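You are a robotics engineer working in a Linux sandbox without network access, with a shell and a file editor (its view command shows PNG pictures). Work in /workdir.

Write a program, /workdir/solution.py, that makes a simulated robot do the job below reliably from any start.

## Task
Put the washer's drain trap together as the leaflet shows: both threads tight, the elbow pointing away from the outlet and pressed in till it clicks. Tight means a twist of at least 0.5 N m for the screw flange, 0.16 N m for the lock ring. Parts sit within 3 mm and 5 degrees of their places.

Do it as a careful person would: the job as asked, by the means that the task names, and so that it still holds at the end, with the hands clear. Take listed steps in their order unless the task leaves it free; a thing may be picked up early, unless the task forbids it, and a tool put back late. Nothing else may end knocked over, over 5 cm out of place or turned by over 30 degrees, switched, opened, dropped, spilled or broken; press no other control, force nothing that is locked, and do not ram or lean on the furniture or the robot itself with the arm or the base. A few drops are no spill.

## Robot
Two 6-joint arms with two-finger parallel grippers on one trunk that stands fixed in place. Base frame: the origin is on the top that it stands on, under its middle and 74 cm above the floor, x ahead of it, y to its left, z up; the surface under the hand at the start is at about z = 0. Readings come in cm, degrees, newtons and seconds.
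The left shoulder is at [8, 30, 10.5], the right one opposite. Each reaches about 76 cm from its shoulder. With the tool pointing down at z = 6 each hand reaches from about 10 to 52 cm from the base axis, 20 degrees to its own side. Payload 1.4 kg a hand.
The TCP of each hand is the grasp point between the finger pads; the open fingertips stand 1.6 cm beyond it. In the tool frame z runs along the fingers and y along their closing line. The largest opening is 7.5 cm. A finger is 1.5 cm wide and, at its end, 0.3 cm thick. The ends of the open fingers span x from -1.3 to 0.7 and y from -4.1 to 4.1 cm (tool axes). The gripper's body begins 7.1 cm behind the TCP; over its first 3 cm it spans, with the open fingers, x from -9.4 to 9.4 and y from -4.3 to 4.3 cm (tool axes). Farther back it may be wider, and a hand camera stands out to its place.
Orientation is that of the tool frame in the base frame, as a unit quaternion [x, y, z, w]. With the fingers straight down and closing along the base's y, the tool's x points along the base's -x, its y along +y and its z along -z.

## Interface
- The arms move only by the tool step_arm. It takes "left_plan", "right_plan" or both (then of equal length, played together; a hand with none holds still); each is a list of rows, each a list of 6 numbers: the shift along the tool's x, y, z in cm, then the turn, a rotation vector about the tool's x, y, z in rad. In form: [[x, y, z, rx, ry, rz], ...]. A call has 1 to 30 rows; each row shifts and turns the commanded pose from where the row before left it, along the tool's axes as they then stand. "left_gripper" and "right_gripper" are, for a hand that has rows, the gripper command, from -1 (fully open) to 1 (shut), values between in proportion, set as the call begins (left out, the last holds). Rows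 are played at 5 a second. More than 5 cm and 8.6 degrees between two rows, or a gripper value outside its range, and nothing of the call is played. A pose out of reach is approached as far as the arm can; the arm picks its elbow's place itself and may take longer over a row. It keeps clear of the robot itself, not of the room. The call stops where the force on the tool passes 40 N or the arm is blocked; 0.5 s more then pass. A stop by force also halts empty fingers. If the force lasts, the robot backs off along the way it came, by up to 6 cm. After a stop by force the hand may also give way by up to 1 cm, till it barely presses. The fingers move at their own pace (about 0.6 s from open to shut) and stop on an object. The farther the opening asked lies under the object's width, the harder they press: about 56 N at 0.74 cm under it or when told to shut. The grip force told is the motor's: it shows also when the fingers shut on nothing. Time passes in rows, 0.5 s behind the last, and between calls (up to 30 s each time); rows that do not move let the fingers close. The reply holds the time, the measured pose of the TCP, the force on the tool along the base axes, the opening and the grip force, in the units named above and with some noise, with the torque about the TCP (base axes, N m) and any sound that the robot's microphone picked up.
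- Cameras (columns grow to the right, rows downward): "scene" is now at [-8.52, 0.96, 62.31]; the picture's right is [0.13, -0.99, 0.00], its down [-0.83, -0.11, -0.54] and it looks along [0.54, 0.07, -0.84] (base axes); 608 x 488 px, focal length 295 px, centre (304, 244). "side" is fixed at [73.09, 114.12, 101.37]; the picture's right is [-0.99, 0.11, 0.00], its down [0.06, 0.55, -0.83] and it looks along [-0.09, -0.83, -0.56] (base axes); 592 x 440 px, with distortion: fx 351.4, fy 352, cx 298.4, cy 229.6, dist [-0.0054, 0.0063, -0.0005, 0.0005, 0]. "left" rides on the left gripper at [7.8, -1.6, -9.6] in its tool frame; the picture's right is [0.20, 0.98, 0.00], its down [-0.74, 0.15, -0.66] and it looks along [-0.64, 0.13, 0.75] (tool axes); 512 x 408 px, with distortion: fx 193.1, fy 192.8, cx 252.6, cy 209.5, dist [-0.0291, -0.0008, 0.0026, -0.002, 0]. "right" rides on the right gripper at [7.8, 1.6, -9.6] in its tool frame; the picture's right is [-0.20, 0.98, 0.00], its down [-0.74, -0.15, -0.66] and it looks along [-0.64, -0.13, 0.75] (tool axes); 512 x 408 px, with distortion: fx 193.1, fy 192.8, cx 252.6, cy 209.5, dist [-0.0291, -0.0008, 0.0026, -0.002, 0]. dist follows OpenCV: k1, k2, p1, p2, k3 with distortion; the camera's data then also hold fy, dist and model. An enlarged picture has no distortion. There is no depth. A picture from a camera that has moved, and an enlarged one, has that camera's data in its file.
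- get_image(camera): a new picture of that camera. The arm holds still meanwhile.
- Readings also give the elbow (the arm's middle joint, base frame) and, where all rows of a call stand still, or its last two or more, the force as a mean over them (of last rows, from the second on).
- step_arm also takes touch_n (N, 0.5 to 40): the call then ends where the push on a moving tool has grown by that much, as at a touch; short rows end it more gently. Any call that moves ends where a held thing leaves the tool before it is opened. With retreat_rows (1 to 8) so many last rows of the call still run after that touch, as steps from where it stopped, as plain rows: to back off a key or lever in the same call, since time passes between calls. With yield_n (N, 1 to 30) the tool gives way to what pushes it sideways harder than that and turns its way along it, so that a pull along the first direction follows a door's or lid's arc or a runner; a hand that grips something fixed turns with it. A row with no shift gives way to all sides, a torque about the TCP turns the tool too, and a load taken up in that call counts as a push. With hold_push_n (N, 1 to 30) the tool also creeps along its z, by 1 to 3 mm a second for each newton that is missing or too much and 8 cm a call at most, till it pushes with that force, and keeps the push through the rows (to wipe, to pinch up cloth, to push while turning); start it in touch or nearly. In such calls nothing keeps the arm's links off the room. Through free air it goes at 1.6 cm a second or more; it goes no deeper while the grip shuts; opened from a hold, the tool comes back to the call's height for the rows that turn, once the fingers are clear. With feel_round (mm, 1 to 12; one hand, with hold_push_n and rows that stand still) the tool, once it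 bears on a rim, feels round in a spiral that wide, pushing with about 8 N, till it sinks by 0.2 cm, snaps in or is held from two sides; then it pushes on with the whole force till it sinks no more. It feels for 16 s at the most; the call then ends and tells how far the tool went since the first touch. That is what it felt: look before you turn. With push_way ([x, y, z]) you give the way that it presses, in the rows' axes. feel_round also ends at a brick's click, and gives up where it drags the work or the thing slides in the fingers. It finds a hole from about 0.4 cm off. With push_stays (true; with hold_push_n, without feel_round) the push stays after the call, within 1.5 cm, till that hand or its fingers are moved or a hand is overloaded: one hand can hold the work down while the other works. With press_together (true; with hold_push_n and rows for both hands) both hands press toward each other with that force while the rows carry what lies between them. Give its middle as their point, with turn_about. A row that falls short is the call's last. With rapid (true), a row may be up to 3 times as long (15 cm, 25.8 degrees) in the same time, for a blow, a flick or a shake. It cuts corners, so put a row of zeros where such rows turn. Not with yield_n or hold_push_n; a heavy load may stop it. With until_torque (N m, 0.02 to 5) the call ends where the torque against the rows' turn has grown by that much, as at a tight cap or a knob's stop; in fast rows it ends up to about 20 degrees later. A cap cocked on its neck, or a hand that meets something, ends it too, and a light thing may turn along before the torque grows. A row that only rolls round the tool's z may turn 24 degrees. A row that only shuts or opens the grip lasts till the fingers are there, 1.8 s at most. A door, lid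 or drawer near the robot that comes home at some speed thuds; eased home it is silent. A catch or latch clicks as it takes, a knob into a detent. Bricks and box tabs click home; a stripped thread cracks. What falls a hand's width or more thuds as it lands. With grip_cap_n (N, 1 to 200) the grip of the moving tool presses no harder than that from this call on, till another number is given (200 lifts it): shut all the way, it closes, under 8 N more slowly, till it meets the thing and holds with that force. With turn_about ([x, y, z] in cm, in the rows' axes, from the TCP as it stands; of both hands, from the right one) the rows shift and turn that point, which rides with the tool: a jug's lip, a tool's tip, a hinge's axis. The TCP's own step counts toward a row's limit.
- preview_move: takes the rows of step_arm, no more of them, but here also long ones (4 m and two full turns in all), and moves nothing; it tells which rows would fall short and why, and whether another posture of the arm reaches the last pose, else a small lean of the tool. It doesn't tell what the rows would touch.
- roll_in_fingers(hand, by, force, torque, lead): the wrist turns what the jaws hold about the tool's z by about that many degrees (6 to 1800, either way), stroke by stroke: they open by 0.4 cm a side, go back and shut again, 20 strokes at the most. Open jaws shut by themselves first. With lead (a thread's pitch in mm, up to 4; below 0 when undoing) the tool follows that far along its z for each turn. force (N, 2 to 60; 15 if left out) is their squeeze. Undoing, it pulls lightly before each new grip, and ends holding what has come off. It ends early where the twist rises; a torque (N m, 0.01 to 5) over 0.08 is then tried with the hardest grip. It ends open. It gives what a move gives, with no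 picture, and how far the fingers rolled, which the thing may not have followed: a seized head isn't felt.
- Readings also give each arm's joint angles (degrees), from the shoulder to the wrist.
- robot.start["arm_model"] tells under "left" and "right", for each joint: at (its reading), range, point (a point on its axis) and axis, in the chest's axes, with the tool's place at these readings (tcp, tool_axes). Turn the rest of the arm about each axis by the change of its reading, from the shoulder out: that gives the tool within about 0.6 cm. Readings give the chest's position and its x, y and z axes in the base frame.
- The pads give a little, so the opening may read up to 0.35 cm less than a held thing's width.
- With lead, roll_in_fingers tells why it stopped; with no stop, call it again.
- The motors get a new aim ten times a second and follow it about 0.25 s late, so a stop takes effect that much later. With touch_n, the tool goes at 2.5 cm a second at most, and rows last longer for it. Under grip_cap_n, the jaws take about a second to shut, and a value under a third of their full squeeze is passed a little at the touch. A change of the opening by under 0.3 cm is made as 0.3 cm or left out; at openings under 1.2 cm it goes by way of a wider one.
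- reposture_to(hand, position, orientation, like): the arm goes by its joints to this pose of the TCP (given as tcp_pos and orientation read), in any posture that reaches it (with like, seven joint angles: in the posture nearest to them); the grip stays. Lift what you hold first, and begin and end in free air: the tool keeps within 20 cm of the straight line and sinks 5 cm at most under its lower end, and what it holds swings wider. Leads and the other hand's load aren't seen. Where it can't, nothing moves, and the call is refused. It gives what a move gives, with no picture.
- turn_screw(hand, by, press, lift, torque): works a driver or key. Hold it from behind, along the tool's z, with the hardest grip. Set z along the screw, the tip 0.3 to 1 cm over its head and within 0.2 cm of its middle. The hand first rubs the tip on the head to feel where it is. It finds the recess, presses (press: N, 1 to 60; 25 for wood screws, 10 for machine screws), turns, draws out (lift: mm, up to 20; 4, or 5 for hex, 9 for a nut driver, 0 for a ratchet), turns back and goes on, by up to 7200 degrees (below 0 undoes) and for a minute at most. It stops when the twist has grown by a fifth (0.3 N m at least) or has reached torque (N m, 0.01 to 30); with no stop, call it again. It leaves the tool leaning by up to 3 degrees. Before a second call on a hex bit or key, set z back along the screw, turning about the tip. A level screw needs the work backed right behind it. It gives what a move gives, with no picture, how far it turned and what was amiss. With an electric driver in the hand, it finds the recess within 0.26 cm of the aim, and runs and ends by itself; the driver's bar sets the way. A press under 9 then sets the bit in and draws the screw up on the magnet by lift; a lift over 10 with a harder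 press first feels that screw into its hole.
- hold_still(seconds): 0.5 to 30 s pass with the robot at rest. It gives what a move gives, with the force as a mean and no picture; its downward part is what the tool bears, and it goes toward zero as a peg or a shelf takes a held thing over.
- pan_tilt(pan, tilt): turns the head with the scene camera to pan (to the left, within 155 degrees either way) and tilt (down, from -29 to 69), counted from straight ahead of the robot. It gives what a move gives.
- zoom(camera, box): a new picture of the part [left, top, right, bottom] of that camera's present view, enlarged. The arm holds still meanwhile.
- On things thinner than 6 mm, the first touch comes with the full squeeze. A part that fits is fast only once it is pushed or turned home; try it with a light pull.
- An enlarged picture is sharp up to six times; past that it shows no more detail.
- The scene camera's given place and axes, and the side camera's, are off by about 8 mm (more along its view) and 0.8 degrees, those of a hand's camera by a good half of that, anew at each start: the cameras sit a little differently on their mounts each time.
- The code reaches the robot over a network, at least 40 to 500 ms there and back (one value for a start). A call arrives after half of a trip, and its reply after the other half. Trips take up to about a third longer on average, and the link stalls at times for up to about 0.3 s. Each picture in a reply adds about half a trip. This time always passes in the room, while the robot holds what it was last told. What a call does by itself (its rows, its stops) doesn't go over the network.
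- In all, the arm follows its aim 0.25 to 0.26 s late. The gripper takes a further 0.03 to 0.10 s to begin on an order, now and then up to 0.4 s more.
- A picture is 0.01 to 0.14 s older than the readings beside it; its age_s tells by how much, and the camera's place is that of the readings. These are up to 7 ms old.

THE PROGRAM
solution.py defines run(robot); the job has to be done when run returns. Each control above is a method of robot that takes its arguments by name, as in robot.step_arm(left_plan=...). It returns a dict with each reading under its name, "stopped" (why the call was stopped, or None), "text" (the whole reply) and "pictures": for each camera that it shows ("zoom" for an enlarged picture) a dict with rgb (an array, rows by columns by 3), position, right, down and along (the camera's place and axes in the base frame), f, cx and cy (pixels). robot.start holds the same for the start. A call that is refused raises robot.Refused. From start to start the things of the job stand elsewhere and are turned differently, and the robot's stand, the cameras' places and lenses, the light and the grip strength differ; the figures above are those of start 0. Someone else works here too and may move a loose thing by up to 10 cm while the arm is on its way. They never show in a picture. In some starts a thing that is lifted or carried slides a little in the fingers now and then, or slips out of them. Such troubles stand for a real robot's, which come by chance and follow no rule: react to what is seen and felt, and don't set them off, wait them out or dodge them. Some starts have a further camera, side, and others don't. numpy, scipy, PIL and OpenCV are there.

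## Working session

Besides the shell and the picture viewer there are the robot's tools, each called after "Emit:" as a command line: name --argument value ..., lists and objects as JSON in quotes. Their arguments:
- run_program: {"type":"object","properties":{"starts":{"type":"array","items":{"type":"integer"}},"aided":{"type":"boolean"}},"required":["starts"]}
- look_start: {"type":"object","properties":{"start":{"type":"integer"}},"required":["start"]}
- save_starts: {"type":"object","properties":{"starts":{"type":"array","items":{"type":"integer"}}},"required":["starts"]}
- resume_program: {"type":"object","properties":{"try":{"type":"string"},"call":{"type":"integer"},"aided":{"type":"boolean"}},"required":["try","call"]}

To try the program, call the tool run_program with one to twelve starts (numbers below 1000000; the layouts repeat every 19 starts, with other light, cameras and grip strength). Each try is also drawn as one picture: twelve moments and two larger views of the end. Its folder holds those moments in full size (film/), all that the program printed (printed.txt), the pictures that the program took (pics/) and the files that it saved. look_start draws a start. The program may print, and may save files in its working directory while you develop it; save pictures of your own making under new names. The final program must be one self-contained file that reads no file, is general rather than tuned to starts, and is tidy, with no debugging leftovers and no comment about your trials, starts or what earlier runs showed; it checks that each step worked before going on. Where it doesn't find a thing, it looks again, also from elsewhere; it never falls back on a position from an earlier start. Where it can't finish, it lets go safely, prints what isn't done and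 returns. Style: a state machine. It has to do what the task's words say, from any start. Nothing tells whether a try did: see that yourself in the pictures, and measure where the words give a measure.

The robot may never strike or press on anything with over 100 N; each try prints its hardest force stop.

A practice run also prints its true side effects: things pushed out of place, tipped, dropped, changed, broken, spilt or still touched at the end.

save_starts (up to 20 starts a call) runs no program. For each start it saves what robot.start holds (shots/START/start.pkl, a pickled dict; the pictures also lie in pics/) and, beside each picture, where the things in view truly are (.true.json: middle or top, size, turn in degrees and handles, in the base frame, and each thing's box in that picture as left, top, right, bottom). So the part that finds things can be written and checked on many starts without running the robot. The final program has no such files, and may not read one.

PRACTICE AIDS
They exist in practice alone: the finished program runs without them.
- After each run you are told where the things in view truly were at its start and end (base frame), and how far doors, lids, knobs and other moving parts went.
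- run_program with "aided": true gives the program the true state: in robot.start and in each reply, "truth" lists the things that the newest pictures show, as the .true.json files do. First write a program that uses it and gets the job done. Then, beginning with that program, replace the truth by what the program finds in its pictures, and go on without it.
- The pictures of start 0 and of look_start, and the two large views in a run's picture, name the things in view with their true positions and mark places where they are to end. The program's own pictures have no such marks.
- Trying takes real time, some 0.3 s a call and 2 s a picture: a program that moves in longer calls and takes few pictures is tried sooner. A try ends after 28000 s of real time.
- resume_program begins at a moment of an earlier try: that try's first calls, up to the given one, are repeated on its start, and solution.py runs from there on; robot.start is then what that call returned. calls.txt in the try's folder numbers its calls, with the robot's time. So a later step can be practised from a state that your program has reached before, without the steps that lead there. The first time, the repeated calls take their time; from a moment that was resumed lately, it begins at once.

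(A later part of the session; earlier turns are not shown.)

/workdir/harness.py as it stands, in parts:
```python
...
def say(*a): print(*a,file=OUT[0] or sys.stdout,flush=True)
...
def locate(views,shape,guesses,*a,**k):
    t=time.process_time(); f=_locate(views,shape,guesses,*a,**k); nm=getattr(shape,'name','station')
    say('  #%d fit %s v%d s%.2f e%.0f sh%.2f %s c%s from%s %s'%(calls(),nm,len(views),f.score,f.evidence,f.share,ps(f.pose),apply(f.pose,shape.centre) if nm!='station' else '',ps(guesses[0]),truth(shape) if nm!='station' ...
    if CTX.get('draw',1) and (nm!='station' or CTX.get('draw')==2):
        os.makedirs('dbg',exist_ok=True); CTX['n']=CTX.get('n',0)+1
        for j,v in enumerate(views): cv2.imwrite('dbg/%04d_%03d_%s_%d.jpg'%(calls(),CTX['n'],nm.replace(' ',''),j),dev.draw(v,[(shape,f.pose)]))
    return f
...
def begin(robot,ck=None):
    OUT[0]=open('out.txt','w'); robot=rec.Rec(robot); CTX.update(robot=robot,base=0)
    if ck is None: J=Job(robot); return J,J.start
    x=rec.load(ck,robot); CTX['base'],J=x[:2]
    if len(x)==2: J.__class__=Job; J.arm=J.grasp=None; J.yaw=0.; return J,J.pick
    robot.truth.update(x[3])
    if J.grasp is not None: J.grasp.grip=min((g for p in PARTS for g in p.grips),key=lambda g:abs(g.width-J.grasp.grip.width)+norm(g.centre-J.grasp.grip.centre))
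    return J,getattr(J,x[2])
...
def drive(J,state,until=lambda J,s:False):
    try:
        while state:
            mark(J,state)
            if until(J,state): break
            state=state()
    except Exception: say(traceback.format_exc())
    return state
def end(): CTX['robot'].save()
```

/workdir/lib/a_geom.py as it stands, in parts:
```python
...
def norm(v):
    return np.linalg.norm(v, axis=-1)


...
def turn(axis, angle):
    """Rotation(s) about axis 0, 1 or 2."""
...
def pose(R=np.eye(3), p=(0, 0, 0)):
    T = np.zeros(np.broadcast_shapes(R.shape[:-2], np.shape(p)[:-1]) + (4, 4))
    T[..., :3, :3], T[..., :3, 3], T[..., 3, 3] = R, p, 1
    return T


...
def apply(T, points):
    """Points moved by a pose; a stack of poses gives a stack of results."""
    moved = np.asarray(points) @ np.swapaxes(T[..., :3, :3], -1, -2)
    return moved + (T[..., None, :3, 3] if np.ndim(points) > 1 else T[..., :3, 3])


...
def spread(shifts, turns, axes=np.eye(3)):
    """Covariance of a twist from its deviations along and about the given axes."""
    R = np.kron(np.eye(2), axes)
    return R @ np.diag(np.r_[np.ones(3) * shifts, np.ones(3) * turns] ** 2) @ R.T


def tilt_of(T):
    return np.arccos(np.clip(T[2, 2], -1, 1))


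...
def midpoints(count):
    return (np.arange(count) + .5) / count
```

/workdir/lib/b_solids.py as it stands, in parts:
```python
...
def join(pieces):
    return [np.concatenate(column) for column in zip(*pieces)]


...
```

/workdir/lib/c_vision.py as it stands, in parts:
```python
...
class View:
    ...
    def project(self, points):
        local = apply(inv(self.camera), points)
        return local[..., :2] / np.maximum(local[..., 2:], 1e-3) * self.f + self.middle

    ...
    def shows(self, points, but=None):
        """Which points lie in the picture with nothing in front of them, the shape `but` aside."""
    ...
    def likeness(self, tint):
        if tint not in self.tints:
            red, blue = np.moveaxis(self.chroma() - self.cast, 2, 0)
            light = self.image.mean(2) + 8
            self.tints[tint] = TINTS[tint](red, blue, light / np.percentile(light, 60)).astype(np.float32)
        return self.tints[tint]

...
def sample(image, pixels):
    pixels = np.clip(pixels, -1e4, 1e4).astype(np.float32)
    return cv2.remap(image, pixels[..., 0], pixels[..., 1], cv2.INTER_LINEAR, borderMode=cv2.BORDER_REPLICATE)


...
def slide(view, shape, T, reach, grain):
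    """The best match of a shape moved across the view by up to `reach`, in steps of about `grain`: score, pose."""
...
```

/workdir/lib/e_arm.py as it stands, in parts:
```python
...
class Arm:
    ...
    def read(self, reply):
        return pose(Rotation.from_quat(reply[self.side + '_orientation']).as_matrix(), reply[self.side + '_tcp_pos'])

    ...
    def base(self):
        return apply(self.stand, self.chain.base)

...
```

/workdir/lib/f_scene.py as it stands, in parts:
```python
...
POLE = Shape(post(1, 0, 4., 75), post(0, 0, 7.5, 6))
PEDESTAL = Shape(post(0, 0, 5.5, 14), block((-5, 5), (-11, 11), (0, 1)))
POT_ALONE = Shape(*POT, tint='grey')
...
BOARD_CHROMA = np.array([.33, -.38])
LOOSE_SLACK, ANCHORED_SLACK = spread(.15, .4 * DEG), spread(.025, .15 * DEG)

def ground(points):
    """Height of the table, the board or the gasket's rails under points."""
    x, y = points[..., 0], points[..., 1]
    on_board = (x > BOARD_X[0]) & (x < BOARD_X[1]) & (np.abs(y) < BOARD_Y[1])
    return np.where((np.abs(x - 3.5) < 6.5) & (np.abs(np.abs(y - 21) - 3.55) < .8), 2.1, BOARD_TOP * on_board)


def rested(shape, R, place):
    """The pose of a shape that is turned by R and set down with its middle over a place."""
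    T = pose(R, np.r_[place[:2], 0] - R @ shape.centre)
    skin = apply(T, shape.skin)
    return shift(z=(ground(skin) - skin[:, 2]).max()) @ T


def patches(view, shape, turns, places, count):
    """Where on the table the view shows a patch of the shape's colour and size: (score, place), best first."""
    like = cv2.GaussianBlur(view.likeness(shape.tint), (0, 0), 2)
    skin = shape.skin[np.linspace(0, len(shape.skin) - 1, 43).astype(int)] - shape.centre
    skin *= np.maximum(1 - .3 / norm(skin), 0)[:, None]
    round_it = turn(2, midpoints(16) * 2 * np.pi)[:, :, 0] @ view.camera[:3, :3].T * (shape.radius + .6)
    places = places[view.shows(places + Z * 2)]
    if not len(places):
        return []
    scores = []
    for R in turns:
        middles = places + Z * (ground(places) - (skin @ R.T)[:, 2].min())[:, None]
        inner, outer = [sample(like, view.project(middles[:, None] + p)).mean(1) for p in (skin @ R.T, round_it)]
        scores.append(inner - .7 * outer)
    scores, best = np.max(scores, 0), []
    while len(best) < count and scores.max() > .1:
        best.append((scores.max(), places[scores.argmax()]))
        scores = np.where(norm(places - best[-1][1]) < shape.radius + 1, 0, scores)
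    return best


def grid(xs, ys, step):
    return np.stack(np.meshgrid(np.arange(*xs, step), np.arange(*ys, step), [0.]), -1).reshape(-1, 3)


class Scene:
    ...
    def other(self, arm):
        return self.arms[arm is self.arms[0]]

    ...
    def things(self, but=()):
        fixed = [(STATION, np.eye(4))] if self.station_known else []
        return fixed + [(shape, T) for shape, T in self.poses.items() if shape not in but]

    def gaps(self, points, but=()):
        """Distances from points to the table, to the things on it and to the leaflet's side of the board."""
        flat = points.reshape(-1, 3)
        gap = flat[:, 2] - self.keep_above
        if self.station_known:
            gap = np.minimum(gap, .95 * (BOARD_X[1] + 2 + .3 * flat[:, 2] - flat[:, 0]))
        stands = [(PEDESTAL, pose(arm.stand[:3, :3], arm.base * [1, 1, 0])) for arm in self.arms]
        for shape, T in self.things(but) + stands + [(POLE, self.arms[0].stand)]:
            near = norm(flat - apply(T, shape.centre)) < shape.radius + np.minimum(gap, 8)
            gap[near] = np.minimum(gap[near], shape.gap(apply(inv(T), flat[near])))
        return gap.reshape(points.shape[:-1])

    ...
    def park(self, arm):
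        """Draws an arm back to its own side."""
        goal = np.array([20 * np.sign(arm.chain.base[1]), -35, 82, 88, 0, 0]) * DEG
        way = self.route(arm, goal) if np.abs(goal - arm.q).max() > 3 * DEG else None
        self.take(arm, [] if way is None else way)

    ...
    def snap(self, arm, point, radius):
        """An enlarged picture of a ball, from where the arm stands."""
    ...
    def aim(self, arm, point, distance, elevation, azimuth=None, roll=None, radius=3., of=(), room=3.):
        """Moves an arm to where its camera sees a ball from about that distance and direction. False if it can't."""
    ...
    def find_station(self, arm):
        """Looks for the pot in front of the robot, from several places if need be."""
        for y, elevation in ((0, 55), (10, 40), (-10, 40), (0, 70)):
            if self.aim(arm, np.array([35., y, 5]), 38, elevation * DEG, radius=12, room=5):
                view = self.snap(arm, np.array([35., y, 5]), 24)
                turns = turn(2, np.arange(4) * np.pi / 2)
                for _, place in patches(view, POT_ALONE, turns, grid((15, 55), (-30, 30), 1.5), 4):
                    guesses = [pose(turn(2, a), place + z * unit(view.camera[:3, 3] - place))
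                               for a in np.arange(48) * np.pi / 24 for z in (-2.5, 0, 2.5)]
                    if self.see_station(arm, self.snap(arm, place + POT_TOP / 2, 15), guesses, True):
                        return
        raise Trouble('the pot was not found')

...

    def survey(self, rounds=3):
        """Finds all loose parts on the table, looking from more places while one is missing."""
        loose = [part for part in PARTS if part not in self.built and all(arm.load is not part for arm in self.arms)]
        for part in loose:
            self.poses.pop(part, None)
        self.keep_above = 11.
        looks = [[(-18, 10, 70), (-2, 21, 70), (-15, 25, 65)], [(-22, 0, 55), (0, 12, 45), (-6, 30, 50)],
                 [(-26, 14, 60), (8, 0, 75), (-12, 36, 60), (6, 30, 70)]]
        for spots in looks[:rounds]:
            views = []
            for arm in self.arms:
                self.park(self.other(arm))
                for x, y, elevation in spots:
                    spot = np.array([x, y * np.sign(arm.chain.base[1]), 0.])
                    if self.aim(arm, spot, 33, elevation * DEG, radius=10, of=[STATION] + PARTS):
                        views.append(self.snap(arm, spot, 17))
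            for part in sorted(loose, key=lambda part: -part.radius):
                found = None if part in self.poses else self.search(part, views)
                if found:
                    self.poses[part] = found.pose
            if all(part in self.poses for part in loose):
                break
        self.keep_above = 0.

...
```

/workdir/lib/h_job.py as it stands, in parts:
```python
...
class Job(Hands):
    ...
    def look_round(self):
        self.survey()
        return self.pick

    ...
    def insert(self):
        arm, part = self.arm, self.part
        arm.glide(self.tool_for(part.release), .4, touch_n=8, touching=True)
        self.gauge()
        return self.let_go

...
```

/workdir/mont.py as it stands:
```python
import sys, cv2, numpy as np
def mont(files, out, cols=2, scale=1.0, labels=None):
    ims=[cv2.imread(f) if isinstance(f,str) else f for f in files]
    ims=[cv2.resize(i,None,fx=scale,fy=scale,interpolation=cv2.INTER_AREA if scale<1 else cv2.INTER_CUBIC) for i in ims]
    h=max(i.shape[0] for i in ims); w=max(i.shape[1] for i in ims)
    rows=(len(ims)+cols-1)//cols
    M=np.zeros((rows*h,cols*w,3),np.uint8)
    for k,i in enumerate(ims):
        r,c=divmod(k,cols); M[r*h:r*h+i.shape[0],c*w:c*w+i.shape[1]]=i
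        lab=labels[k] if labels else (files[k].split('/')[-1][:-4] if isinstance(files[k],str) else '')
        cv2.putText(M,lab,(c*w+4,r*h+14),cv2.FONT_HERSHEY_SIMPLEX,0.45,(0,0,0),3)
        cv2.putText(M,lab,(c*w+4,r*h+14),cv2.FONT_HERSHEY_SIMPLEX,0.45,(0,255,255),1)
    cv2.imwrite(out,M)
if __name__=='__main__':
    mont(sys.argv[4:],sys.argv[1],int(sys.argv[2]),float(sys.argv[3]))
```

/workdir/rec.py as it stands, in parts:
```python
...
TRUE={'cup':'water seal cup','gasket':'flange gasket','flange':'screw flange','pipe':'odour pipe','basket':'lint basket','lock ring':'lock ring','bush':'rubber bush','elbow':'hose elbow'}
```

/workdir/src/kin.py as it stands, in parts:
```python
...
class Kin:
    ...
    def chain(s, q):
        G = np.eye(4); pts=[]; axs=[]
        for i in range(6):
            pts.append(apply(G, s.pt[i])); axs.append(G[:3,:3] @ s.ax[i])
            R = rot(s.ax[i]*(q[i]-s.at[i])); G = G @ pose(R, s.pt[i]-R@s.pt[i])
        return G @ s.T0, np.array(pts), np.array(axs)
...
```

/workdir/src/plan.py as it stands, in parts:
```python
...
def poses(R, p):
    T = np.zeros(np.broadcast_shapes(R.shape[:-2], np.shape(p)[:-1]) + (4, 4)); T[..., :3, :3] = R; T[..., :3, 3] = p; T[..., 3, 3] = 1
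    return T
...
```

View /workdir/tmp/a.png

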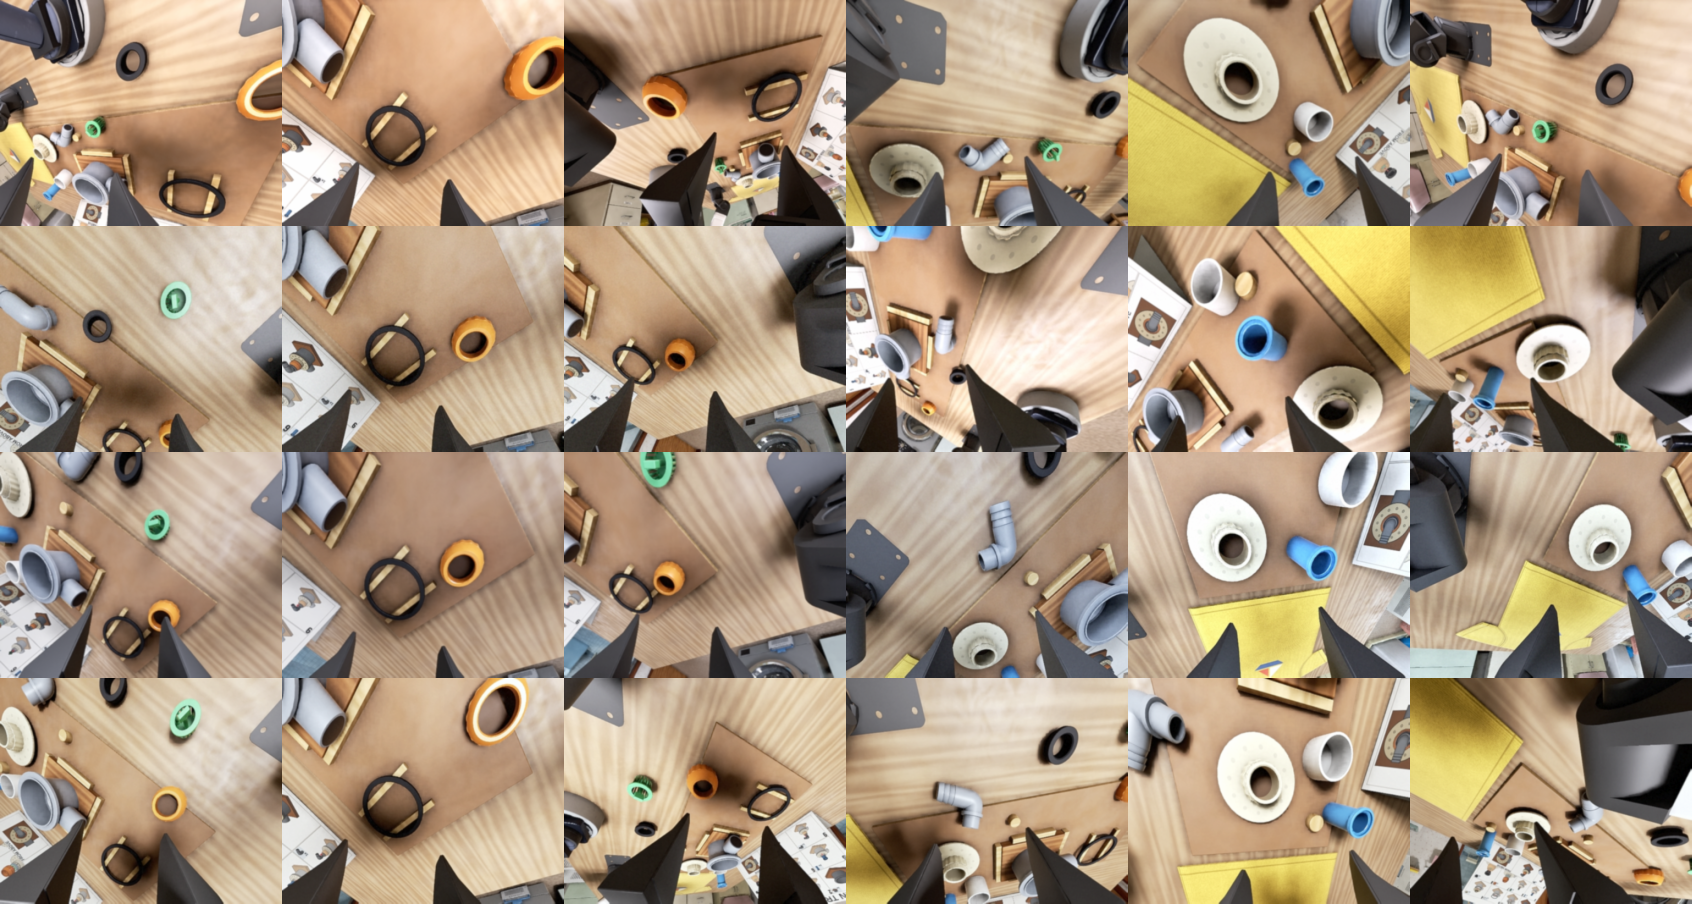

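```bash
cd /workdir && python - <<'E'
s=open('lib/f_scene.py').read()
a=s.index("def patches("); b=s.index("def grid(")
s=s[:a]+'''def grounded(view, shape, T):
    """A pose moved along the line of sight until the shape rests on the ground."""
    eye, middle = view.camera[:3, 3], apply(T, shape.centre)
    for _ in range(2):
        height = apply(rested(shape, T[:3, :3], middle), shape.centre)[2]
        middle = eye + (middle - eye) * (height - eye[2]) / (middle[2] - eye[2])
    return rested(shape, T[:3, :3], middle)


def patches(views, shape, turns, places, count):
    """The places at which the views agree best on a patch of the shape's colour and size."""
    skin = shape.skin[np.linspace(0, len(shape.skin) - 1, 37).astype(int)] - shape.centre
    skin *= np.maximum(1 - .3 / norm(skin), 0)[:, None]
    scores, counts = np.zeros((len(turns), len(places))), np.full(len(places), .3)
    for view in views:
        like = cv2.GaussianBlur(view.likeness(shape.tint), (0, 0), 1.5)
        round_it = turn(2, midpoints(14) * 2 * np.pi)[:, :, 0] @ view.camera[:3, :3].T * (shape.radius + .6)
        shown = view.shows(places + Z * 2)
        counts += shown
        for score, R in zip(scores, turns if shown.any() else []):
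            middles = places[shown] + Z * (ground(places[shown]) - (skin @ R.T)[:, 2].min())[:, None]
            inner, outer = [sample(like, view.project(middles[:, None] + p)).mean(1) for p in (skin @ R.T, round_it)]
            score[shown] += inner - .7 * outer
    scores, best = scores.max(0) / counts, []
    while len(best) < count and scores.max() > .07:
        best.append(places[scores.argmax()])
        scores = np.where(norm(places - best[-1]) < shape.radius + 1, 0, scores)
    return best


def pose_at(view, part, place):
    """The best match of a part near a place, whichever way it lies."""
    fits = []
    for rest in part.rests:
        slid = [slide(view, part, rested(part, R, place), 3., .2) for R in part.turns(rest, np.pi / 8, (0, 18))]
        guesses = [grounded(view, part, T) for _, T in sorted(slid, key=lambda each: -each[0])[:8]]
        fits.append(locate([view], part, guesses, spread([.7, .7, .4], 7 * DEG), 1., .1, 3))
    return max(fits, key=lambda found: found.evidence)


'''+s[b:]
s=s.replace("for _, place in patches(view, POT_ALONE, turns, grid((15, 55), (-30, 30), 1.5), 4):","for place in patches([view], POT_ALONE, turns, grid((15, 55), (-30, 30), 1.5), 4):")
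a=s.index("    def survey(self")
s=s[:a]+'''    def survey(self, wanted):
        """Finds parts on the table, looking from more places while one is missing."""
        for part in wanted:
            self.poses.pop(part, None)
        self.keep_above = 11.
        for spots in LOOKOUTS:
            views = []
            for arm in self.arms:
                self.park(self.other(arm))
                for x, y, elevation in spots:
                    spot = np.array([x, y * np.sign(arm.chain.base[1]), 0.])
                    if self.aim(arm, spot, 33, elevation * DEG, radius=8, of=[STATION] + PARTS):
                        views.append(self.snap(arm, spot, 25))
            for part in sorted(wanted, key=lambda part: part.tint in ('white', 'grey')):
                if part not in self.poses:
                    self.search(part, views)
            if all(part in self.poses for part in wanted):
                break
        self.keep_above = 0.

    def search(self, part, views):
        """Looks closely at the places where wide views suggest a part, until it is found."""
        places = grid((-36, 16), (-46, 46), 1.1)
        places = places[self.gaps_to_things(places + Z * 3.5) > 1]
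        turns = [R for rest in part.rests for R in part.turns(rest, np.pi / 3)]
        for place in patches(views, part, turns, places, 3):
            found = self.inspect(part, place)
            if found:
                self.poses[part] = found.pose
                return

    def inspect(self, part, place):
        """The match of a part near a place in a close look, or None."""
        middle = place + Z * (ground(place) + 2)
        for arm in sorted(self.arms, key=lambda each: abs(norm(place - each.base) - 28)):
            if self.aim(arm, middle, 24, 58 * DEG, radius=part.radius, of=[part]):
                found = pose_at(self.snap(arm, middle, part.radius + 3.5), part, place)
                return found if found.score > .42 and found.share > .5 else None
        return None

    def gaps_to_things(self, points):
        return np.min([shape.gap(apply(inv(T), points)) for shape, T in self.things()], 0)
'''
s=s.replace("""        fixed = [(STATION, np.eye(4))] if self.station_known else []
        return""","""        fixed = [(PEDESTAL, pose(arm.stand[:3, :3], arm.base * [1, 1, 0])) for arm in self.arms]
        fixed += [(POLE, self.arms[0].stand)] + [(STATION, np.eye(4))] * self.station_known
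        return""")
s=s.replace("""        stands = [(PEDESTAL, pose(arm.stand[:3, :3], arm.base * [1, 1, 0])) for arm in self.arms]
        for shape, T in self.things(but) + stands + [(POLE, self.arms[0].stand)]:""","""        for shape, T in self.things(but):""")
s=s.replace("LOOSE_SLACK, ANCH","""# Spots on an arm's side of the table, with the elevation to look from, round by round.
LOOKOUTS = [[(-18, 10, 70), (-2, 21, 70), (-15, 25, 65)], [(-22, 0, 55), (0, 12, 45), (-6, 30, 50)],
            [(-26, 14, 60), (8, 0, 75), (-12, 36, 60), (6, 30, 70)]]
LOOSE_SLACK, ANCH""")
open('lib/f_scene.py','w').write(s)
s=open('lib/h_job.py').read()
s=s.replace("self.survey()","self.survey(PARTS)")
open('lib/h_job.py','w').write(s)
s=open('harness.py').read()
s=s.replace("def end():","""def report(J):
    r=CTX['robot']; t=r.truth
    if 'trap board' not in t: return
    B=np.array(t['trap board']['centre'])*[1,1,0]+[2,0,0]
    say('REPORT','; '.join(p.name+(' --' if p not in J.poses else ' %.2f t%d/%d'%(norm(apply(J.poses[p],p.centre)+B-t[rec.TRUE[p.name]]['centre']),tilt_of(J.poses[p])/DEG,t[rec.TRUE[p.name]]['tilt'])) for p in PARTS),'cpu%.0f'%time.process_time())
def end():""")
open('harness.py','w').write(s)
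E
cat > solution.py <<'E'
import sys; sys.path.insert(0,'/workdir')
from harness import *
def run(robot):
    J,s=begin(robot); CTX['verbose']=0
    drive(J,s,lambda J,s: s.__name__=='pick'); report(J)
    end()
E
python -c "import solution"
```

```text
(no output)
```

Emit:
run_program --starts '[0,3,8,12,15,6]' --aided true

```text
start 0: the program ran to its end; ended at 135 s after 77 calls; force stops 0; side effects: none; picture: runs/016_start0/film.png
truly, at the start (base frame, cm): water seal cup middle [44.9, -10.6, 3.7], turned 0.0 degrees; flange gasket middle [40.0, 28.0, 2.4], turned -90.0 degrees; odour pipe middle [40.5, -20.3, 5.6], turned -37.0 degrees; lint basket middle [25.0, 19.5, 3.6], turned -90.0 degrees; rubber bush middle [13.9, 19.7, 1.1], turned -38.0 degrees; screw flange middle [28.5, -15.8, 3.3], turned -90.0 degrees; lock ring middle [21.9, 32.3, 2.6], turned -96.0 degrees; hose elbow middle [16.3, 5.0, 1.7], turned 36.0 degrees; yellow t-shirt middle [35.0, -48.1, 0.2], its own corners (two of the hem, then the upper outer ends) [[51.7, -25.0, 0.2], [18.4, -25.0, 0.2], [9.8, -59.6, 0.3], [60.2, -59.6, 0.3]], the middle of its top edge [35.0, -68.4, 0.2], 100% lying open; trap pot middle [36.5, 7.6, 5.5], turned -90.0 degrees; trap board middle [34.5, 7.0, 1.5], turned -90.0 degrees; trap leaflet middle [62.7, 10.8, 13.3], turned -94.0 degrees
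truly, at the end (base frame, cm): water seal cup middle [44.9, -10.6, 3.7], turned 0.0 degrees; flange gasket middle [40.0, 28.0, 2.4], turned -90.0 degrees; odour pipe middle [40.5, -20.3, 5.6], turned -37.0 degrees; lint basket middle [25.0, 19.5, 3.6], turned -90.0 degrees; rubber bush middle [13.9, 19.7, 1.1], turned -38.0 degrees; screw flange middle [28.5, -15.8, 3.3], turned -90.0 degrees; lock ring middle [21.9, 32.3, 2.6], turned -96.0 degrees; hose elbow middle [16.3, 5.0, 1.7], turned 36.0 degrees; trap pot middle [36.5, 7.6, 5.5], turned -90.0 degrees; trap board middle [34.5, 7.0, 1.5], turned -90.0 degrees; trap leaflet middle [62.7, 10.8, 13.3], turned -94.0 degrees; yellow t-shirt middle [35.0, -48.1, 0.2], its own corners (two of the hem, then the upper outer ends) [[51.7, -25.0, 0.2], [18.4, -25.0, 0.2], [9.8, -59.6, 0.3], [60.2, -59.6, 0.3]], the middle of its top edge [35.0, -68.4, 0.2], 100% lying open

start 3: the program ran to its end; ended at 213 s after 94 calls; force stops 0; side effects: none; picture: runs/016_start3/film.png
truly, at the start (base frame, cm): water seal cup middle [44.7, -8.7, 3.7], turned 51.0 degrees; flange gasket middle [40.0, 28.0, 2.4], turned -90.0 degrees; odour pipe middle [32.4, -8.1, 5.6], turned 96.0 degrees; lint basket middle [15.8, 18.5, 1.8], turned -94.0 degrees; rubber bush middle [18.2, 8.7, 1.1], turned 106.0 degrees; screw flange middle [20.0, -15.7, 3.2], turned 116.0 degrees; lock ring middle [19.7, 34.7, 2.3], turned 161.0 degrees; hose elbow middle [15.2, -0.5, 1.7], turned 28.0 degrees; yellow t-shirt middle [35.0, -48.1, 0.2], its own corners (two of the hem, then the upper outer ends) [[51.7, -25.0, 0.2], [18.4, -25.0, 0.2], [9.8, -59.6, 0.3], [60.2, -59.6, 0.3]], the middle of its top edge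 [35.0, -68.4, 0.2], 100% lying open; trap pot middle [36.5, 7.6, 5.5], turned -90.0 degrees; trap board middle [34.5, 7.0, 1.5], turned -90.0 degrees; trap leaflet middle [61.7, 14.8, 13.3], turned -90.0 degrees
truly, at the end (base frame, cm): water seal cup middle [44.7, -8.7, 3.7], turned 51.0 degrees; flange gasket middle [40.0, 28.0, 2.4], turned -90.0 degrees; odour pipe middle [32.4, -8.1, 5.6], turned 96.0 degrees; lint basket middle [15.8, 18.5, 1.8], turned -94.0 degrees; rubber bush middle [18.2, 8.7, 1.1], turned 106.0 degrees; screw flange middle [20.0, -15.7, 3.2], turned 116.0 degrees; lock ring middle [19.7, 34.7, 2.3], turned 161.0 degrees; hose elbow middle [15.2, -0.5, 1.7], turned 28.0 degrees; trap pot middle [36.5, 7.6, 5.5], turned -90.0 degrees; trap board middle [34.5, 7.0, 1.5], turned -90.0 degrees; trap leaflet middle [61.7, 14.8, 13.3], turned -90.0 degrees; yellow t-shirt middle [35.0, -48.1, 0.2], its own corners (two of the hem, then the upper outer ends) [[51.7, -25.0, 0.2], [18.4, -25.0, 0.2], [9.8, -59.6, 0.3], [60.2, -59.6, 0.3]], the middle of its top edge [35.0, -68.4, 0.2], 100% lying open

start 8: the program ran to its end; ended at 259 s after 124 calls; force stops 0; side effects: none; picture: runs/016_start8/film.png
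truly, at the start (base frame, cm): water seal cup middle [45.8, -24.0, 3.7], turned 98.0 degrees; flange gasket middle [40.0, 18.0, 2.4], turned -90.0 degrees; odour pipe middle [32.9, -25.1, 5.6], turned 78.0 degrees; lint basket middle [10.3, 8.7, 2.7], turned 48.0 degrees; rubber bush middle [20.2, 0.6, 1.7], turned -112.0 degrees; screw flange middle [19.7, -26.3, 3.1], turned -156.0 degrees; lock ring middle [28.0, 23.7, 2.6], turned 41.0 degrees; hose elbow middle [24.5, -10.2, 3.9], turned -90.0 degrees; trap pot middle [36.5, -2.4, 5.5], turned -90.0 degrees; trap board middle [34.5, -3.0, 1.5], turned -90.0 degrees; yellow t-shirt middle [35.0, -58.1, 0.2], its own corners (two of the hem, then the upper outer ends) [[51.7, -35.0, 0.2], [18.4, -35.0, 0.2], [9.8, -69.6, 0.3], [60.2, -69.6, 0.3]], the middle of its top edge [35.0, -78.4, 0.2], 100% lying open; trap leaflet middle [61.5, 2.6, 13.3], turned -92.0 degrees
truly, at the end (base frame, cm): water seal cup middle [45.8, -24.0, 3.7], turned 98.0 degrees; flange gasket middle [40.0, 18.0, 2.4], turned -90.0 degrees; odour pipe middle [32.9, -25.1, 5.6], turned 78.0 degrees; lint basket middle [10.3, 8.7, 2.7], turned 48.0 degrees; rubber bush middle [20.2, 0.6, 1.7], turned -112.0 degrees; screw flange middle [19.7, -26.3, 3.1], turned -156.0 degrees; lock ring middle [28.0, 23.7, 2.6], turned 41.0 degrees; hose elbow middle [24.5, -10.2, 3.9], turned -90.0 degrees; trap leaflet middle [61.5, 2.6, 13.3], turned -92.0 degrees; trap pot middle [36.5, -2.4, 5.5], turned -90.0 degrees; trap board middle [34.5, -3.0, 1.5], turned -90.0 degrees

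start 12: the program ran to its end; ended at 234 s after 111 calls; force stops 0; side effects: none; picture: runs/016_start12/film.png
truly, at the start (base frame, cm): water seal cup middle [36.0, -21.2, 3.7], turned -75.0 degrees; flange gasket middle [35.0, 18.0, 2.4], turned -90.0 degrees; odour pipe middle [42.8, -30.2, 5.6], turned -32.0 degrees; lint basket middle [16.7, -0.1, 3.6], turned 34.0 degrees; rubber bush middle [7.8, 8.6, 1.1], turned -151.0 degrees; screw flange middle [23.5, -25.8, 3.3], turned -90.0 degrees; lock ring middle [15.0, 24.3, 2.4], turned -90.0 degrees; hose elbow middle [18.5, -13.1, 2.6], turned 141.0 degrees; trap pot middle [31.5, -2.4, 5.5], turned -90.0 degrees; trap board middle [29.5, -3.0, 1.5], turned -90.0 degrees; yellow t-shirt middle [30.0, -58.1, 0.2], its own corners (two of the hem, then the upper outer ends) [[46.7, -35.0, 0.2], [13.4, -35.0, 0.2], [4.8, -69.6, 0.3], [55.2, -69.6, 0.3]], the middle of its top edge [30.0, -78.4, 0.2], 100% lying open; trap leaflet middle [58.7, 0.7, 13.3], turned -85.0 degrees; airer arm middle [36.8, 24.9, -32.0], turned 0.0 degrees; clip-on peg middle [22.0, 28.4, -29.5], turned -180.0 degrees; clip-on peg middle [22.0, 32.2, -29.5], turned -180.0 degrees; clip-on peg middle [22.0, 36.0, -29.5], turned -180.0 degrees
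truly, at the end (base frame, cm): water seal cup middle [36.0, -21.2, 3.7], turned -75.0 degrees; flange gasket middle [35.0, 18.0, 2.4], turned -90.0 degrees; odour pipe middle [42.8, -30.2, 5.6], turned -32.0 degrees; lint basket middle [16.7, -0.1, 3.6], turned 34.0 degrees; rubber bush middle [7.8, 8.6, 1.1], turned -151.0 degrees; screw flange middle [23.5, -25.8, 3.3], turned -90.0 degrees; lock ring middle [15.0, 24.3, 2.4], turned -90.0 degrees; hose elbow middle [18.5, -13.1, 2.6], turned 141.0 degrees; trap pot middle [31.5, -2.4, 5.5], turned -90.0 degrees; trap board middle [29.5, -3.0, 1.5], turned -90.0 degrees; trap leaflet middle [58.7, 0.7, 13.3], turned -85.0 degrees

start 15: the program ran to its end; ended at 170 s after 73 calls; force stops 0; side effects: none; picture: runs/016_start15/film.png
truly, at the start (base frame, cm): water seal cup middle [42.5, -17.5, 3.7], turned -90.0 degrees; flange gasket middle [40.0, 18.0, 2.4], turned -90.0 degrees; odour pipe middle [47.0, -25.8, 5.6], turned 113.0 degrees; lint basket middle [12.1, 12.1, 2.7], turned 163.0 degrees; rubber bush middle [13.3, -1.6, 1.1], turned 34.0 degrees; screw flange middle [32.2, -21.5, 3.3], turned 177.0 degrees; lock ring middle [22.1, 17.6, 2.6], turned 155.0 degrees; hose elbow middle [19.5, -17.8, 2.3], turned -115.0 degrees; trap pot middle [36.5, -2.4, 5.5], turned -90.0 degrees; trap board middle [34.5, -3.0, 1.5], turned -90.0 degrees; yellow t-shirt middle [35.0, -58.1, 0.2], its own corners (two of the hem, then the upper outer ends) [[51.7, -35.0, 0.2], [18.4, -35.0, 0.2], [9.8, -69.6, 0.3], [60.2, -69.6, 0.3]], the middle of its top edge [35.0, -78.4, 0.2], 100% lying open; trap leaflet middle [65.6, -1.2, 13.3], turned -96.0 degrees
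truly, at the end (base frame, cm): water seal cup middle [42.5, -17.5, 3.7], turned -90.0 degrees; flange gasket middle [40.0, 18.0, 2.4], turned -90.0 degrees; odour pipe middle [47.0, -25.8, 5.6], turned 113.0 degrees; lint basket middle [12.1, 12.1, 2.7], turned 163.0 degrees; rubber bush middle [13.3, -1.6, 1.1], turned 34.0 degrees; screw flange middle [32.2, -21.5, 3.3], turned 177.0 degrees; lock ring middle [22.1, 17.6, 2.6], turned 155.0 degrees; hose elbow middle [19.5, -17.8, 2.3], turned -115.0 degrees; trap pot middle [36.5, -2.4, 5.5], turned -90.0 degrees; trap board middle [34.5, -3.0, 1.5], turned -90.0 degrees

start 6: the program ran to its end; ended at 180 s after 95 calls; force stops 0; side effects: none; picture: runs/016_start6/film.png
truly, at the start (base frame, cm): water seal cup middle [45.4, -16.1, 3.7], turned 148.0 degrees; flange gasket middle [40.0, 18.0, 2.4], turned -90.0 degrees; odour pipe middle [40.0, -25.3, 5.6], turned -175.0 degrees; lint basket middle [17.3, 11.3, 2.7], turned 132.0 degrees; rubber bush middle [13.0, 1.5, 1.1], turned -40.0 degrees; screw flange middle [28.0, -23.9, 3.3], turned 66.0 degrees; lock ring middle [28.7, 21.6, 2.6], turned 45.0 degrees; hose elbow middle [15.9, -9.0, 1.7], turned 153.0 degrees; trap pot middle [36.5, -2.4, 5.5], turned -90.0 degrees; trap board middle [34.5, -3.0, 1.5], turned -90.0 degrees; yellow t-shirt middle [35.0, -58.1, 0.2], its own corners (two of the hem, then the upper outer ends) [[51.7, -35.0, 0.2], [18.4, -35.0, 0.2], [9.8, -69.6, 0.3], [60.2, -69.6, 0.3]], the middle of its top edge [35.0, -78.4, 0.2], 100% lying open; trap leaflet middle [64.2, -8.1, 13.3], turned -88.0 degrees; clothes tray middle [65.6, 7.2, -16.7], turned -90.0 degrees
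truly, at the end (base frame, cm): water seal cup middle [45.4, -16.1, 3.7], turned 148.0 degrees; flange gasket middle [40.0, 18.0, 2.4], turned -90.0 degrees; odour pipe middle [40.0, -25.3, 5.6], turned -175.0 degrees; lint basket middle [17.3, 11.3, 2.7], turned 132.0 degrees; rubber bush middle [13.0, 1.5, 1.1], turned -40.0 degrees; screw flange middle [28.0, -23.9, 3.3], turned 66.0 degrees; lock ring middle [28.7, 21.6, 2.6], turned 45.0 degrees; hose elbow middle [15.9, -9.0, 1.7], turned 153.0 degrees; trap pot middle [36.5, -2.4, 5.5], turned -90.0 degrees; trap board middle [34.5, -3.0, 1.5], turned -90.0 degrees; trap leaflet middle [64.2, -8.1, 13.3], turned -88.0 degrees; yellow t-shirt middle [35.0, -58.1, 0.2], its own corners (two of the hem, then the upper outer ends) [[51.7, -35.0, 0.2], [18.4, -35.0, 0.2], [9.8, -69.6, 0.3], [60.2, -69.6, 0.3]], the middle of its top edge [35.0, -78.4, 0.2], 100% lying open; clothes tray middle [65.6, 7.2, -16.7], turned -90.0 degrees
```

```bash
cd /workdir; for d in runs/016_*; do echo $d; grep -h -A12 Traceback $d/out.txt; grep -h "^==\|REPORT" $d/out.txt | tail -2; done
```

```text
runs/016_start0
== #77 cup pick cpu39
REPORT cup 0.11 t0/0; gasket 0.15 t0/0; flange 0.32 t0/0; pipe 0.13 t0/0; basket 0.24 t1/0; lock ring 0.48 t1/0; bush 0.07 t1/0; elbow 0.21 t96/97 cpu39
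runs/016_start12
== #111 cup pick cpu51
REPORT cup 0.13 t0/0; gasket 0.06 t0/0; flange 0.21 t0/0; pipe 0.19 t0/0; basket 0.64 t2/0; lock ring 0.54 t14/15; bush 0.06 t0/0; elbow 0.35 t96/97 cpu51
runs/016_start15
== #73 cup pick cpu36
REPORT cup 0.10 t0/0; gasket 0.12 t0/0; flange 0.28 t0/0; pipe 0.02 t0/0; basket 0.37 t0/0; lock ring 0.10 t0/0; bush 0.37 t1/0; elbow 0.20 t118/121 cpu36
runs/016_start3
== #94 cup pick cpu41
REPORT cup 33.86 t114/0; gasket 0.15 t0/0; flange 0.54 t10/11; pipe 0.11 t0/0; basket 0.42 t78/80; lock ring 0.08 t12/13; bush 0.13 t1/0; elbow 0.46 t97/97 cpu41
runs/016_start6
== #95 cup pick cpu48
REPORT cup 27.64 t98/0; gasket 0.20 t0/0; flange 0.30 t0/0; pipe 0.20 t0/0; basket 0.28 t0/0; lock ring 0.15 t0/0; bush 0.14 t0/0; elbow 0.25 t96/97 cpu48
runs/016_start8
== #124 cup pick cpu72
REPORT cup 38.73 t113/0; gasket 0.07 t0/0; flange 0.31 t10/10; pipe 0.17 t0/0; basket 0.32 t0/0; lock ring 0.07 t1/0; bush 0.14 t26/27; elbow -- cpu72
```

```bash
cd /workdir && grep -h "fit cup" runs/016_start{3,6,8}/out.txt | cut -c1-170; grep -h "fit elbow" runs/016_start8/out.txt | cut -c1-170 | head -12;  python mont.py tmp/a.png 6 0.5 $(ls runs/016_start{3,6,8}/dbg/*cup* runs/016_start8/dbg/*elbow* | head -30)
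```

```text
  #76 fit cup v1 s0.18 e-8 sh0.80 (18.48 19.84 0.93 t13.4@-175 y-68) c[17.84 19.78  3.65] from(18.22 18.05 0.82 t18.0@157 y-113) TRUE [  8.2 -15.7   3.7] t0 y51.0
  #76 fit cup v1 s0.62 e37 sh1.00 (19.93 16.90 4.75 t114.1@-180 y-90) c[17.38 16.89  3.6 ] from(20.28 17.15 4.44 t108.0@180 y-90) TRUE [  8.2 -15.7   3.7] t0 y51.0
  #76 fit cup v1 s0.19 e-3 sh1.00 (18.95 14.54 6.17 t164.1@117 y31) c[18.61 15.22  3.48] from(17.01 18.34 6.20 t162.0@-0 y-90) TRUE [  8.2 -15.7   3.7] t0 y51.0
  #71 fit cup v1 s0.17 e-13 sh1.00 (-22.69 -7.23 0.71 t23.9@-40 y45) c[-21.82  -7.96   3.27] from(-22.09 -8.64 0.82 t18.0@90 y180) TRUE [  8.9 -13.1   3.7] t0 y148.0
  #71 fit cup v1 s0.23 e-1 sh1.00 (-23.52 -6.10 2.76 t87.2@-24 y66) c[-20.96  -7.22   2.9 ] from(-24.23 -7.28 4.44 t108.0@-0 y90) TRUE [  8.9 -13.1   3.7] t0 y148.0
  #71 fit cup v1 s0.14 e-6 sh1.00 (-21.46 -7.42 6.14 t161.1@8 y-75) c[-20.56  -7.3    3.49] from(-21.38 -7.39 6.20 t162.0@-0 y-90) TRUE [  8.9 -13.1   3.7] t0 y148.0
  #73 fit cup v1 s0.19 e-7 sh0.97 (-21.48 -9.42 0.71 t28.1@77 y-160) c[-21.18  -8.14   3.18] from(-19.60 -7.74 0.82 t18.0@180 y-90) TRUE [  8.9 -13.1   3.7] t0 y148.0
  #73 fit cup v1 s0.24 e-0 sh0.96 (-23.46 -5.99 2.93 t90.5@-24 y66) c[-20.9   -7.13   2.91] from(-22.92 -6.72 2.63 t72.0@-23 y68) TRUE [  8.9 -13.1   3.7] t0 y148.0
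  #73 fit cup v1 s0.16 e-5 sh1.00 (-20.69 -7.73 6.17 t158.4@20 y-72) c[-19.72  -7.38   3.56] from(-20.74 -8.06 6.20 t162.0@23 y-67) TRUE [  8.9 -13.1   3.7] t0 y148.0
  #91 fit cup v1 s0.23 e-3 sh1.00 (-21.98 -9.70 0.97 t28.2@64 y157) c[-21.41  -8.51   3.44] from(-21.80 -9.04 0.82 t18.0@68 y158) TRUE [  8.9 -13.1   3.7] t0 y148.0
  #91 fit cup v1 s0.26 e1 sh1.00 (-22.44 -10.79 2.43 t71.2@66 y157) c[-21.36  -8.37   3.34] from(-23.06 -6.38 2.86 t90.0@-23 y68) TRUE [  8.9 -13.1   3.7] t0 y148.0
  #91 fit cup v1 s0.20 e-3 sh1.00 (-20.62 -6.63 6.33 t158.1@-20 y-109) c[-19.64  -6.99   3.74] from(-20.15 -6.71 6.20 t162.0@-23 y-113) TRUE [  8.9 -13.1   3.7] t0 y148.0
  #93 fit cup v1 s0.21 e-7 sh1.00 (20.40 -16.84 1.07 t25.5@-113 y-22) c[ 19.94 -17.95   3.6 ] from(19.11 -17.78 0.82 t18.0@-68 y23) TRUE [  8.9 -13.1   3.7] t0 y148.0
  #93 fit cup v1 s0.30 e5 sh1.00 (22.78 -17.78 4.64 t111.7@-175 y-83) c[ 20.19 -18.01   3.6 ] from(22.61 -17.69 4.44 t108.0@180 y-90) TRUE [  8.9 -13.1   3.7] t0 y148.0
  #93 fit cup v1 s0.18 e-4 sh1.00 (19.18 -18.57 6.34 t158.0@-13 y-114) c[ 20.2  -18.8    3.75] from(18.76 -18.81 6.20 t162.0@-0 y-90) TRUE [  8.9 -13.1   3.7] t0 y148.0
  #95 fit cup v1 s0.16 e-12 sh1.00 (13.77 12.65 0.76 t22.7@42 y135) c[14.58 13.37  3.35] from(14.07 12.41 0.82 t18.0@45 y135) TRUE [  8.9 -13.1   3.7] t0 y148.0
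  #95 fit cup v1 s0.55 e25 sh1.00 (18.69 9.80 3.21 t98.1@78 y167) c[19.26 12.51  2.82] from(22.44 12.88 4.44 t108.0@180 y-90) TRUE [  8.9 -13.1   3.7] t0 y148.0
  #95 fit cup v1 s0.27 e1 sh1.00 (20.43 14.47 6.14 t160.1@-111 y160) c[20.08 13.58  3.51] from(20.49 14.17 6.20 t162.0@-90 y180) TRUE [  8.9 -13.1   3.7] t0 y148.0
  #74 fit cup v1 s0.19 e-11 sh1.00 (-11.81 -8.37 1.62 t16.7@129 y-135) c[-12.32  -7.74   4.3 ] from(-13.15 -7.10 0.90 t0.0@0 y0) TRUE [  9.3 -21.    3.7] t0 y98.0
  #74 fit cup v1 s0.23 e-1 sh1.00 (-11.27 -10.29 5.32 t108.0@89 y179) c[-11.23  -7.63   4.45] from(-11.20 -10.37 5.34 t108.0@90 y180) TRUE [  9.3 -21.    3.7] t0 y98.0
  #74 fit cup v1 s0.17 e-4 sh0.95 (-11.35 -7.44 7.00 t158.9@68 y-22) c[-10.98  -6.5    4.39] from(-11.09 -7.31 7.10 t162.0@67 y-23) TRUE [  9.3 -21.    3.7] t0 y98.0
  #76 fit cup v1 s0.26 e1 sh1.00 (20.17 11.29 1.76 t29.0@3 y111) c[21.52 11.36  4.21] from(15.07 10.39 0.82 t18.0@157 y-113) TRUE [  9.3 -21.    3.7] t0 y98.0
  #76 fit cup v1 s0.57 e36 sh1.00 (19.99 16.78 4.59 t113.2@178 y-93) c[17.42 16.87  3.49] from(19.84 15.04 4.44 t108.0@180 y-90) TRUE [  9.3 -21.    3.7] t0 y98.0
  #76 fit cup v1 s0.21 e-2 sh1.00 (19.32 12.59 6.18 t163.0@-164 y100) c[18.53 12.37  3.51] from(13.48 10.35 6.81 t162.0@67 y-23) TRUE [  9.3 -21.    3.7] t0 y98.0
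  #78 fit elbow v1 s0.37 e13 sh1.00 (-11.95 -4.99 0.90 t1.0@-65 y-92) c[-12.    -7.14   3.92] from(-12.02 -5.03 0.90 t0.0@0 y-90) TRUE [-12.   -7.2   3.9] t3 y-90.0
  #78 fit elbow v1 s0.23 e-2 sh0.89 (-5.45 -5.69 2.07 t82.5@172 y-90) c[-8.7  -7.33  2.76] from(-6.87 -5.53 2.62 t88.0@-179 y-74) TRUE [-12.   -7.2   3.9] t3 y-90.0
  #78 fit elbow v1 s0.20 e-6 sh1.00 (-14.30 -4.54 2.24 t79.6@-4 y-95) c[-11.47  -6.86   2.82] from(-13.98 -5.05 4.37 t115.0@-0 y-90) TRUE [-12.   -7.2   3.9] t3 y-90.0
  #80 fit elbow v1 s0.23 e-2 sh0.99 (-32.83 23.97 0.60 t19.1@-76 y0) c[-30.49  23.03   3.32] from(-32.42 23.98 0.41 t18.0@-90 y0) TRUE [-12.   -7.2   3.9] t3 y-90.0
  #80 fit elbow v1 s0.14 e-10 sh0.62 (-27.01 28.17 2.94 t88.6@-180 y-109) c[-30.06  26.17   2.31] from(-26.88 28.40 2.78 t87.8@179 y-106) TRUE [-12.   -7.2   3.9] t3 y-90
  #80 fit elbow v1 s0.18 e-5 sh0.76 (-26.81 23.63 2.33 t80.6@-177 y104) c[-29.99  25.54   2.41] from(-26.82 23.69 2.80 t87.9@-179 y106) TRUE [-12.   -7.2   3.9] t3 y-90.0
  #100 fit elbow v1 s0.34 e8 sh1.00 (-11.99 -4.65 0.88 t4.2@-93 y-89) c[-11.98  -6.97   3.76] from(-12.02 -5.01 0.90 t0.0@0 y-90) TRUE [-12.   -7.2   3.9] t3 y-90.0
  #100 fit elbow v1 s0.20 e-6 sh0.98 (-7.91 -3.24 2.94 t98.9@-177 y-88) c[-10.81  -5.5    2.45] from(-7.84 -2.87 4.38 t115.0@180 y-90) TRUE [-12.   -7.2   3.9] t3 y-90.0
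  #100 fit elbow v1 s0.17 e-9 sh1.00 (-7.56 -9.36 2.71 t88.1@-179 y74) c[-10.6   -7.36   3.4 ] from(-16.83 -3.24 2.26 t79.0@-0 y-90) TRUE [-12.   -7.2   3.9] t3 y-90.0
  #102 fit elbow v1 s0.13 e-9 sh1.00 (13.51 -23.07 0.35 t16.0@35 y-179) c[ 12.14 -22.59   3.76] from(7.63 -20.57 1.31 t18.0@151 y-0) TRUE [-12.   -7.2   3.9] t3 y-90.0
  #102 fit elbow v1 s0.13 e-14 sh1.00 (9.51 -22.35 4.09 t106.4@-5 y69) c[ 12.45 -20.59   2.69] from(8.73 -16.90 2.28 t79.0@-113 y-22) TRUE [-12.   -7.2   3.9] t3 y-90.0
  #102 fit elbow v1 s0.15 e-11 sh0.94 (7.57 -24.30 2.34 t79.9@98 y9) c[  9.22 -21.02   2.87] from(7.29 -24.03 2.28 t79.0@90 y0) TRUE [-12.   -7.2   3.9] t3 y-90.0
```

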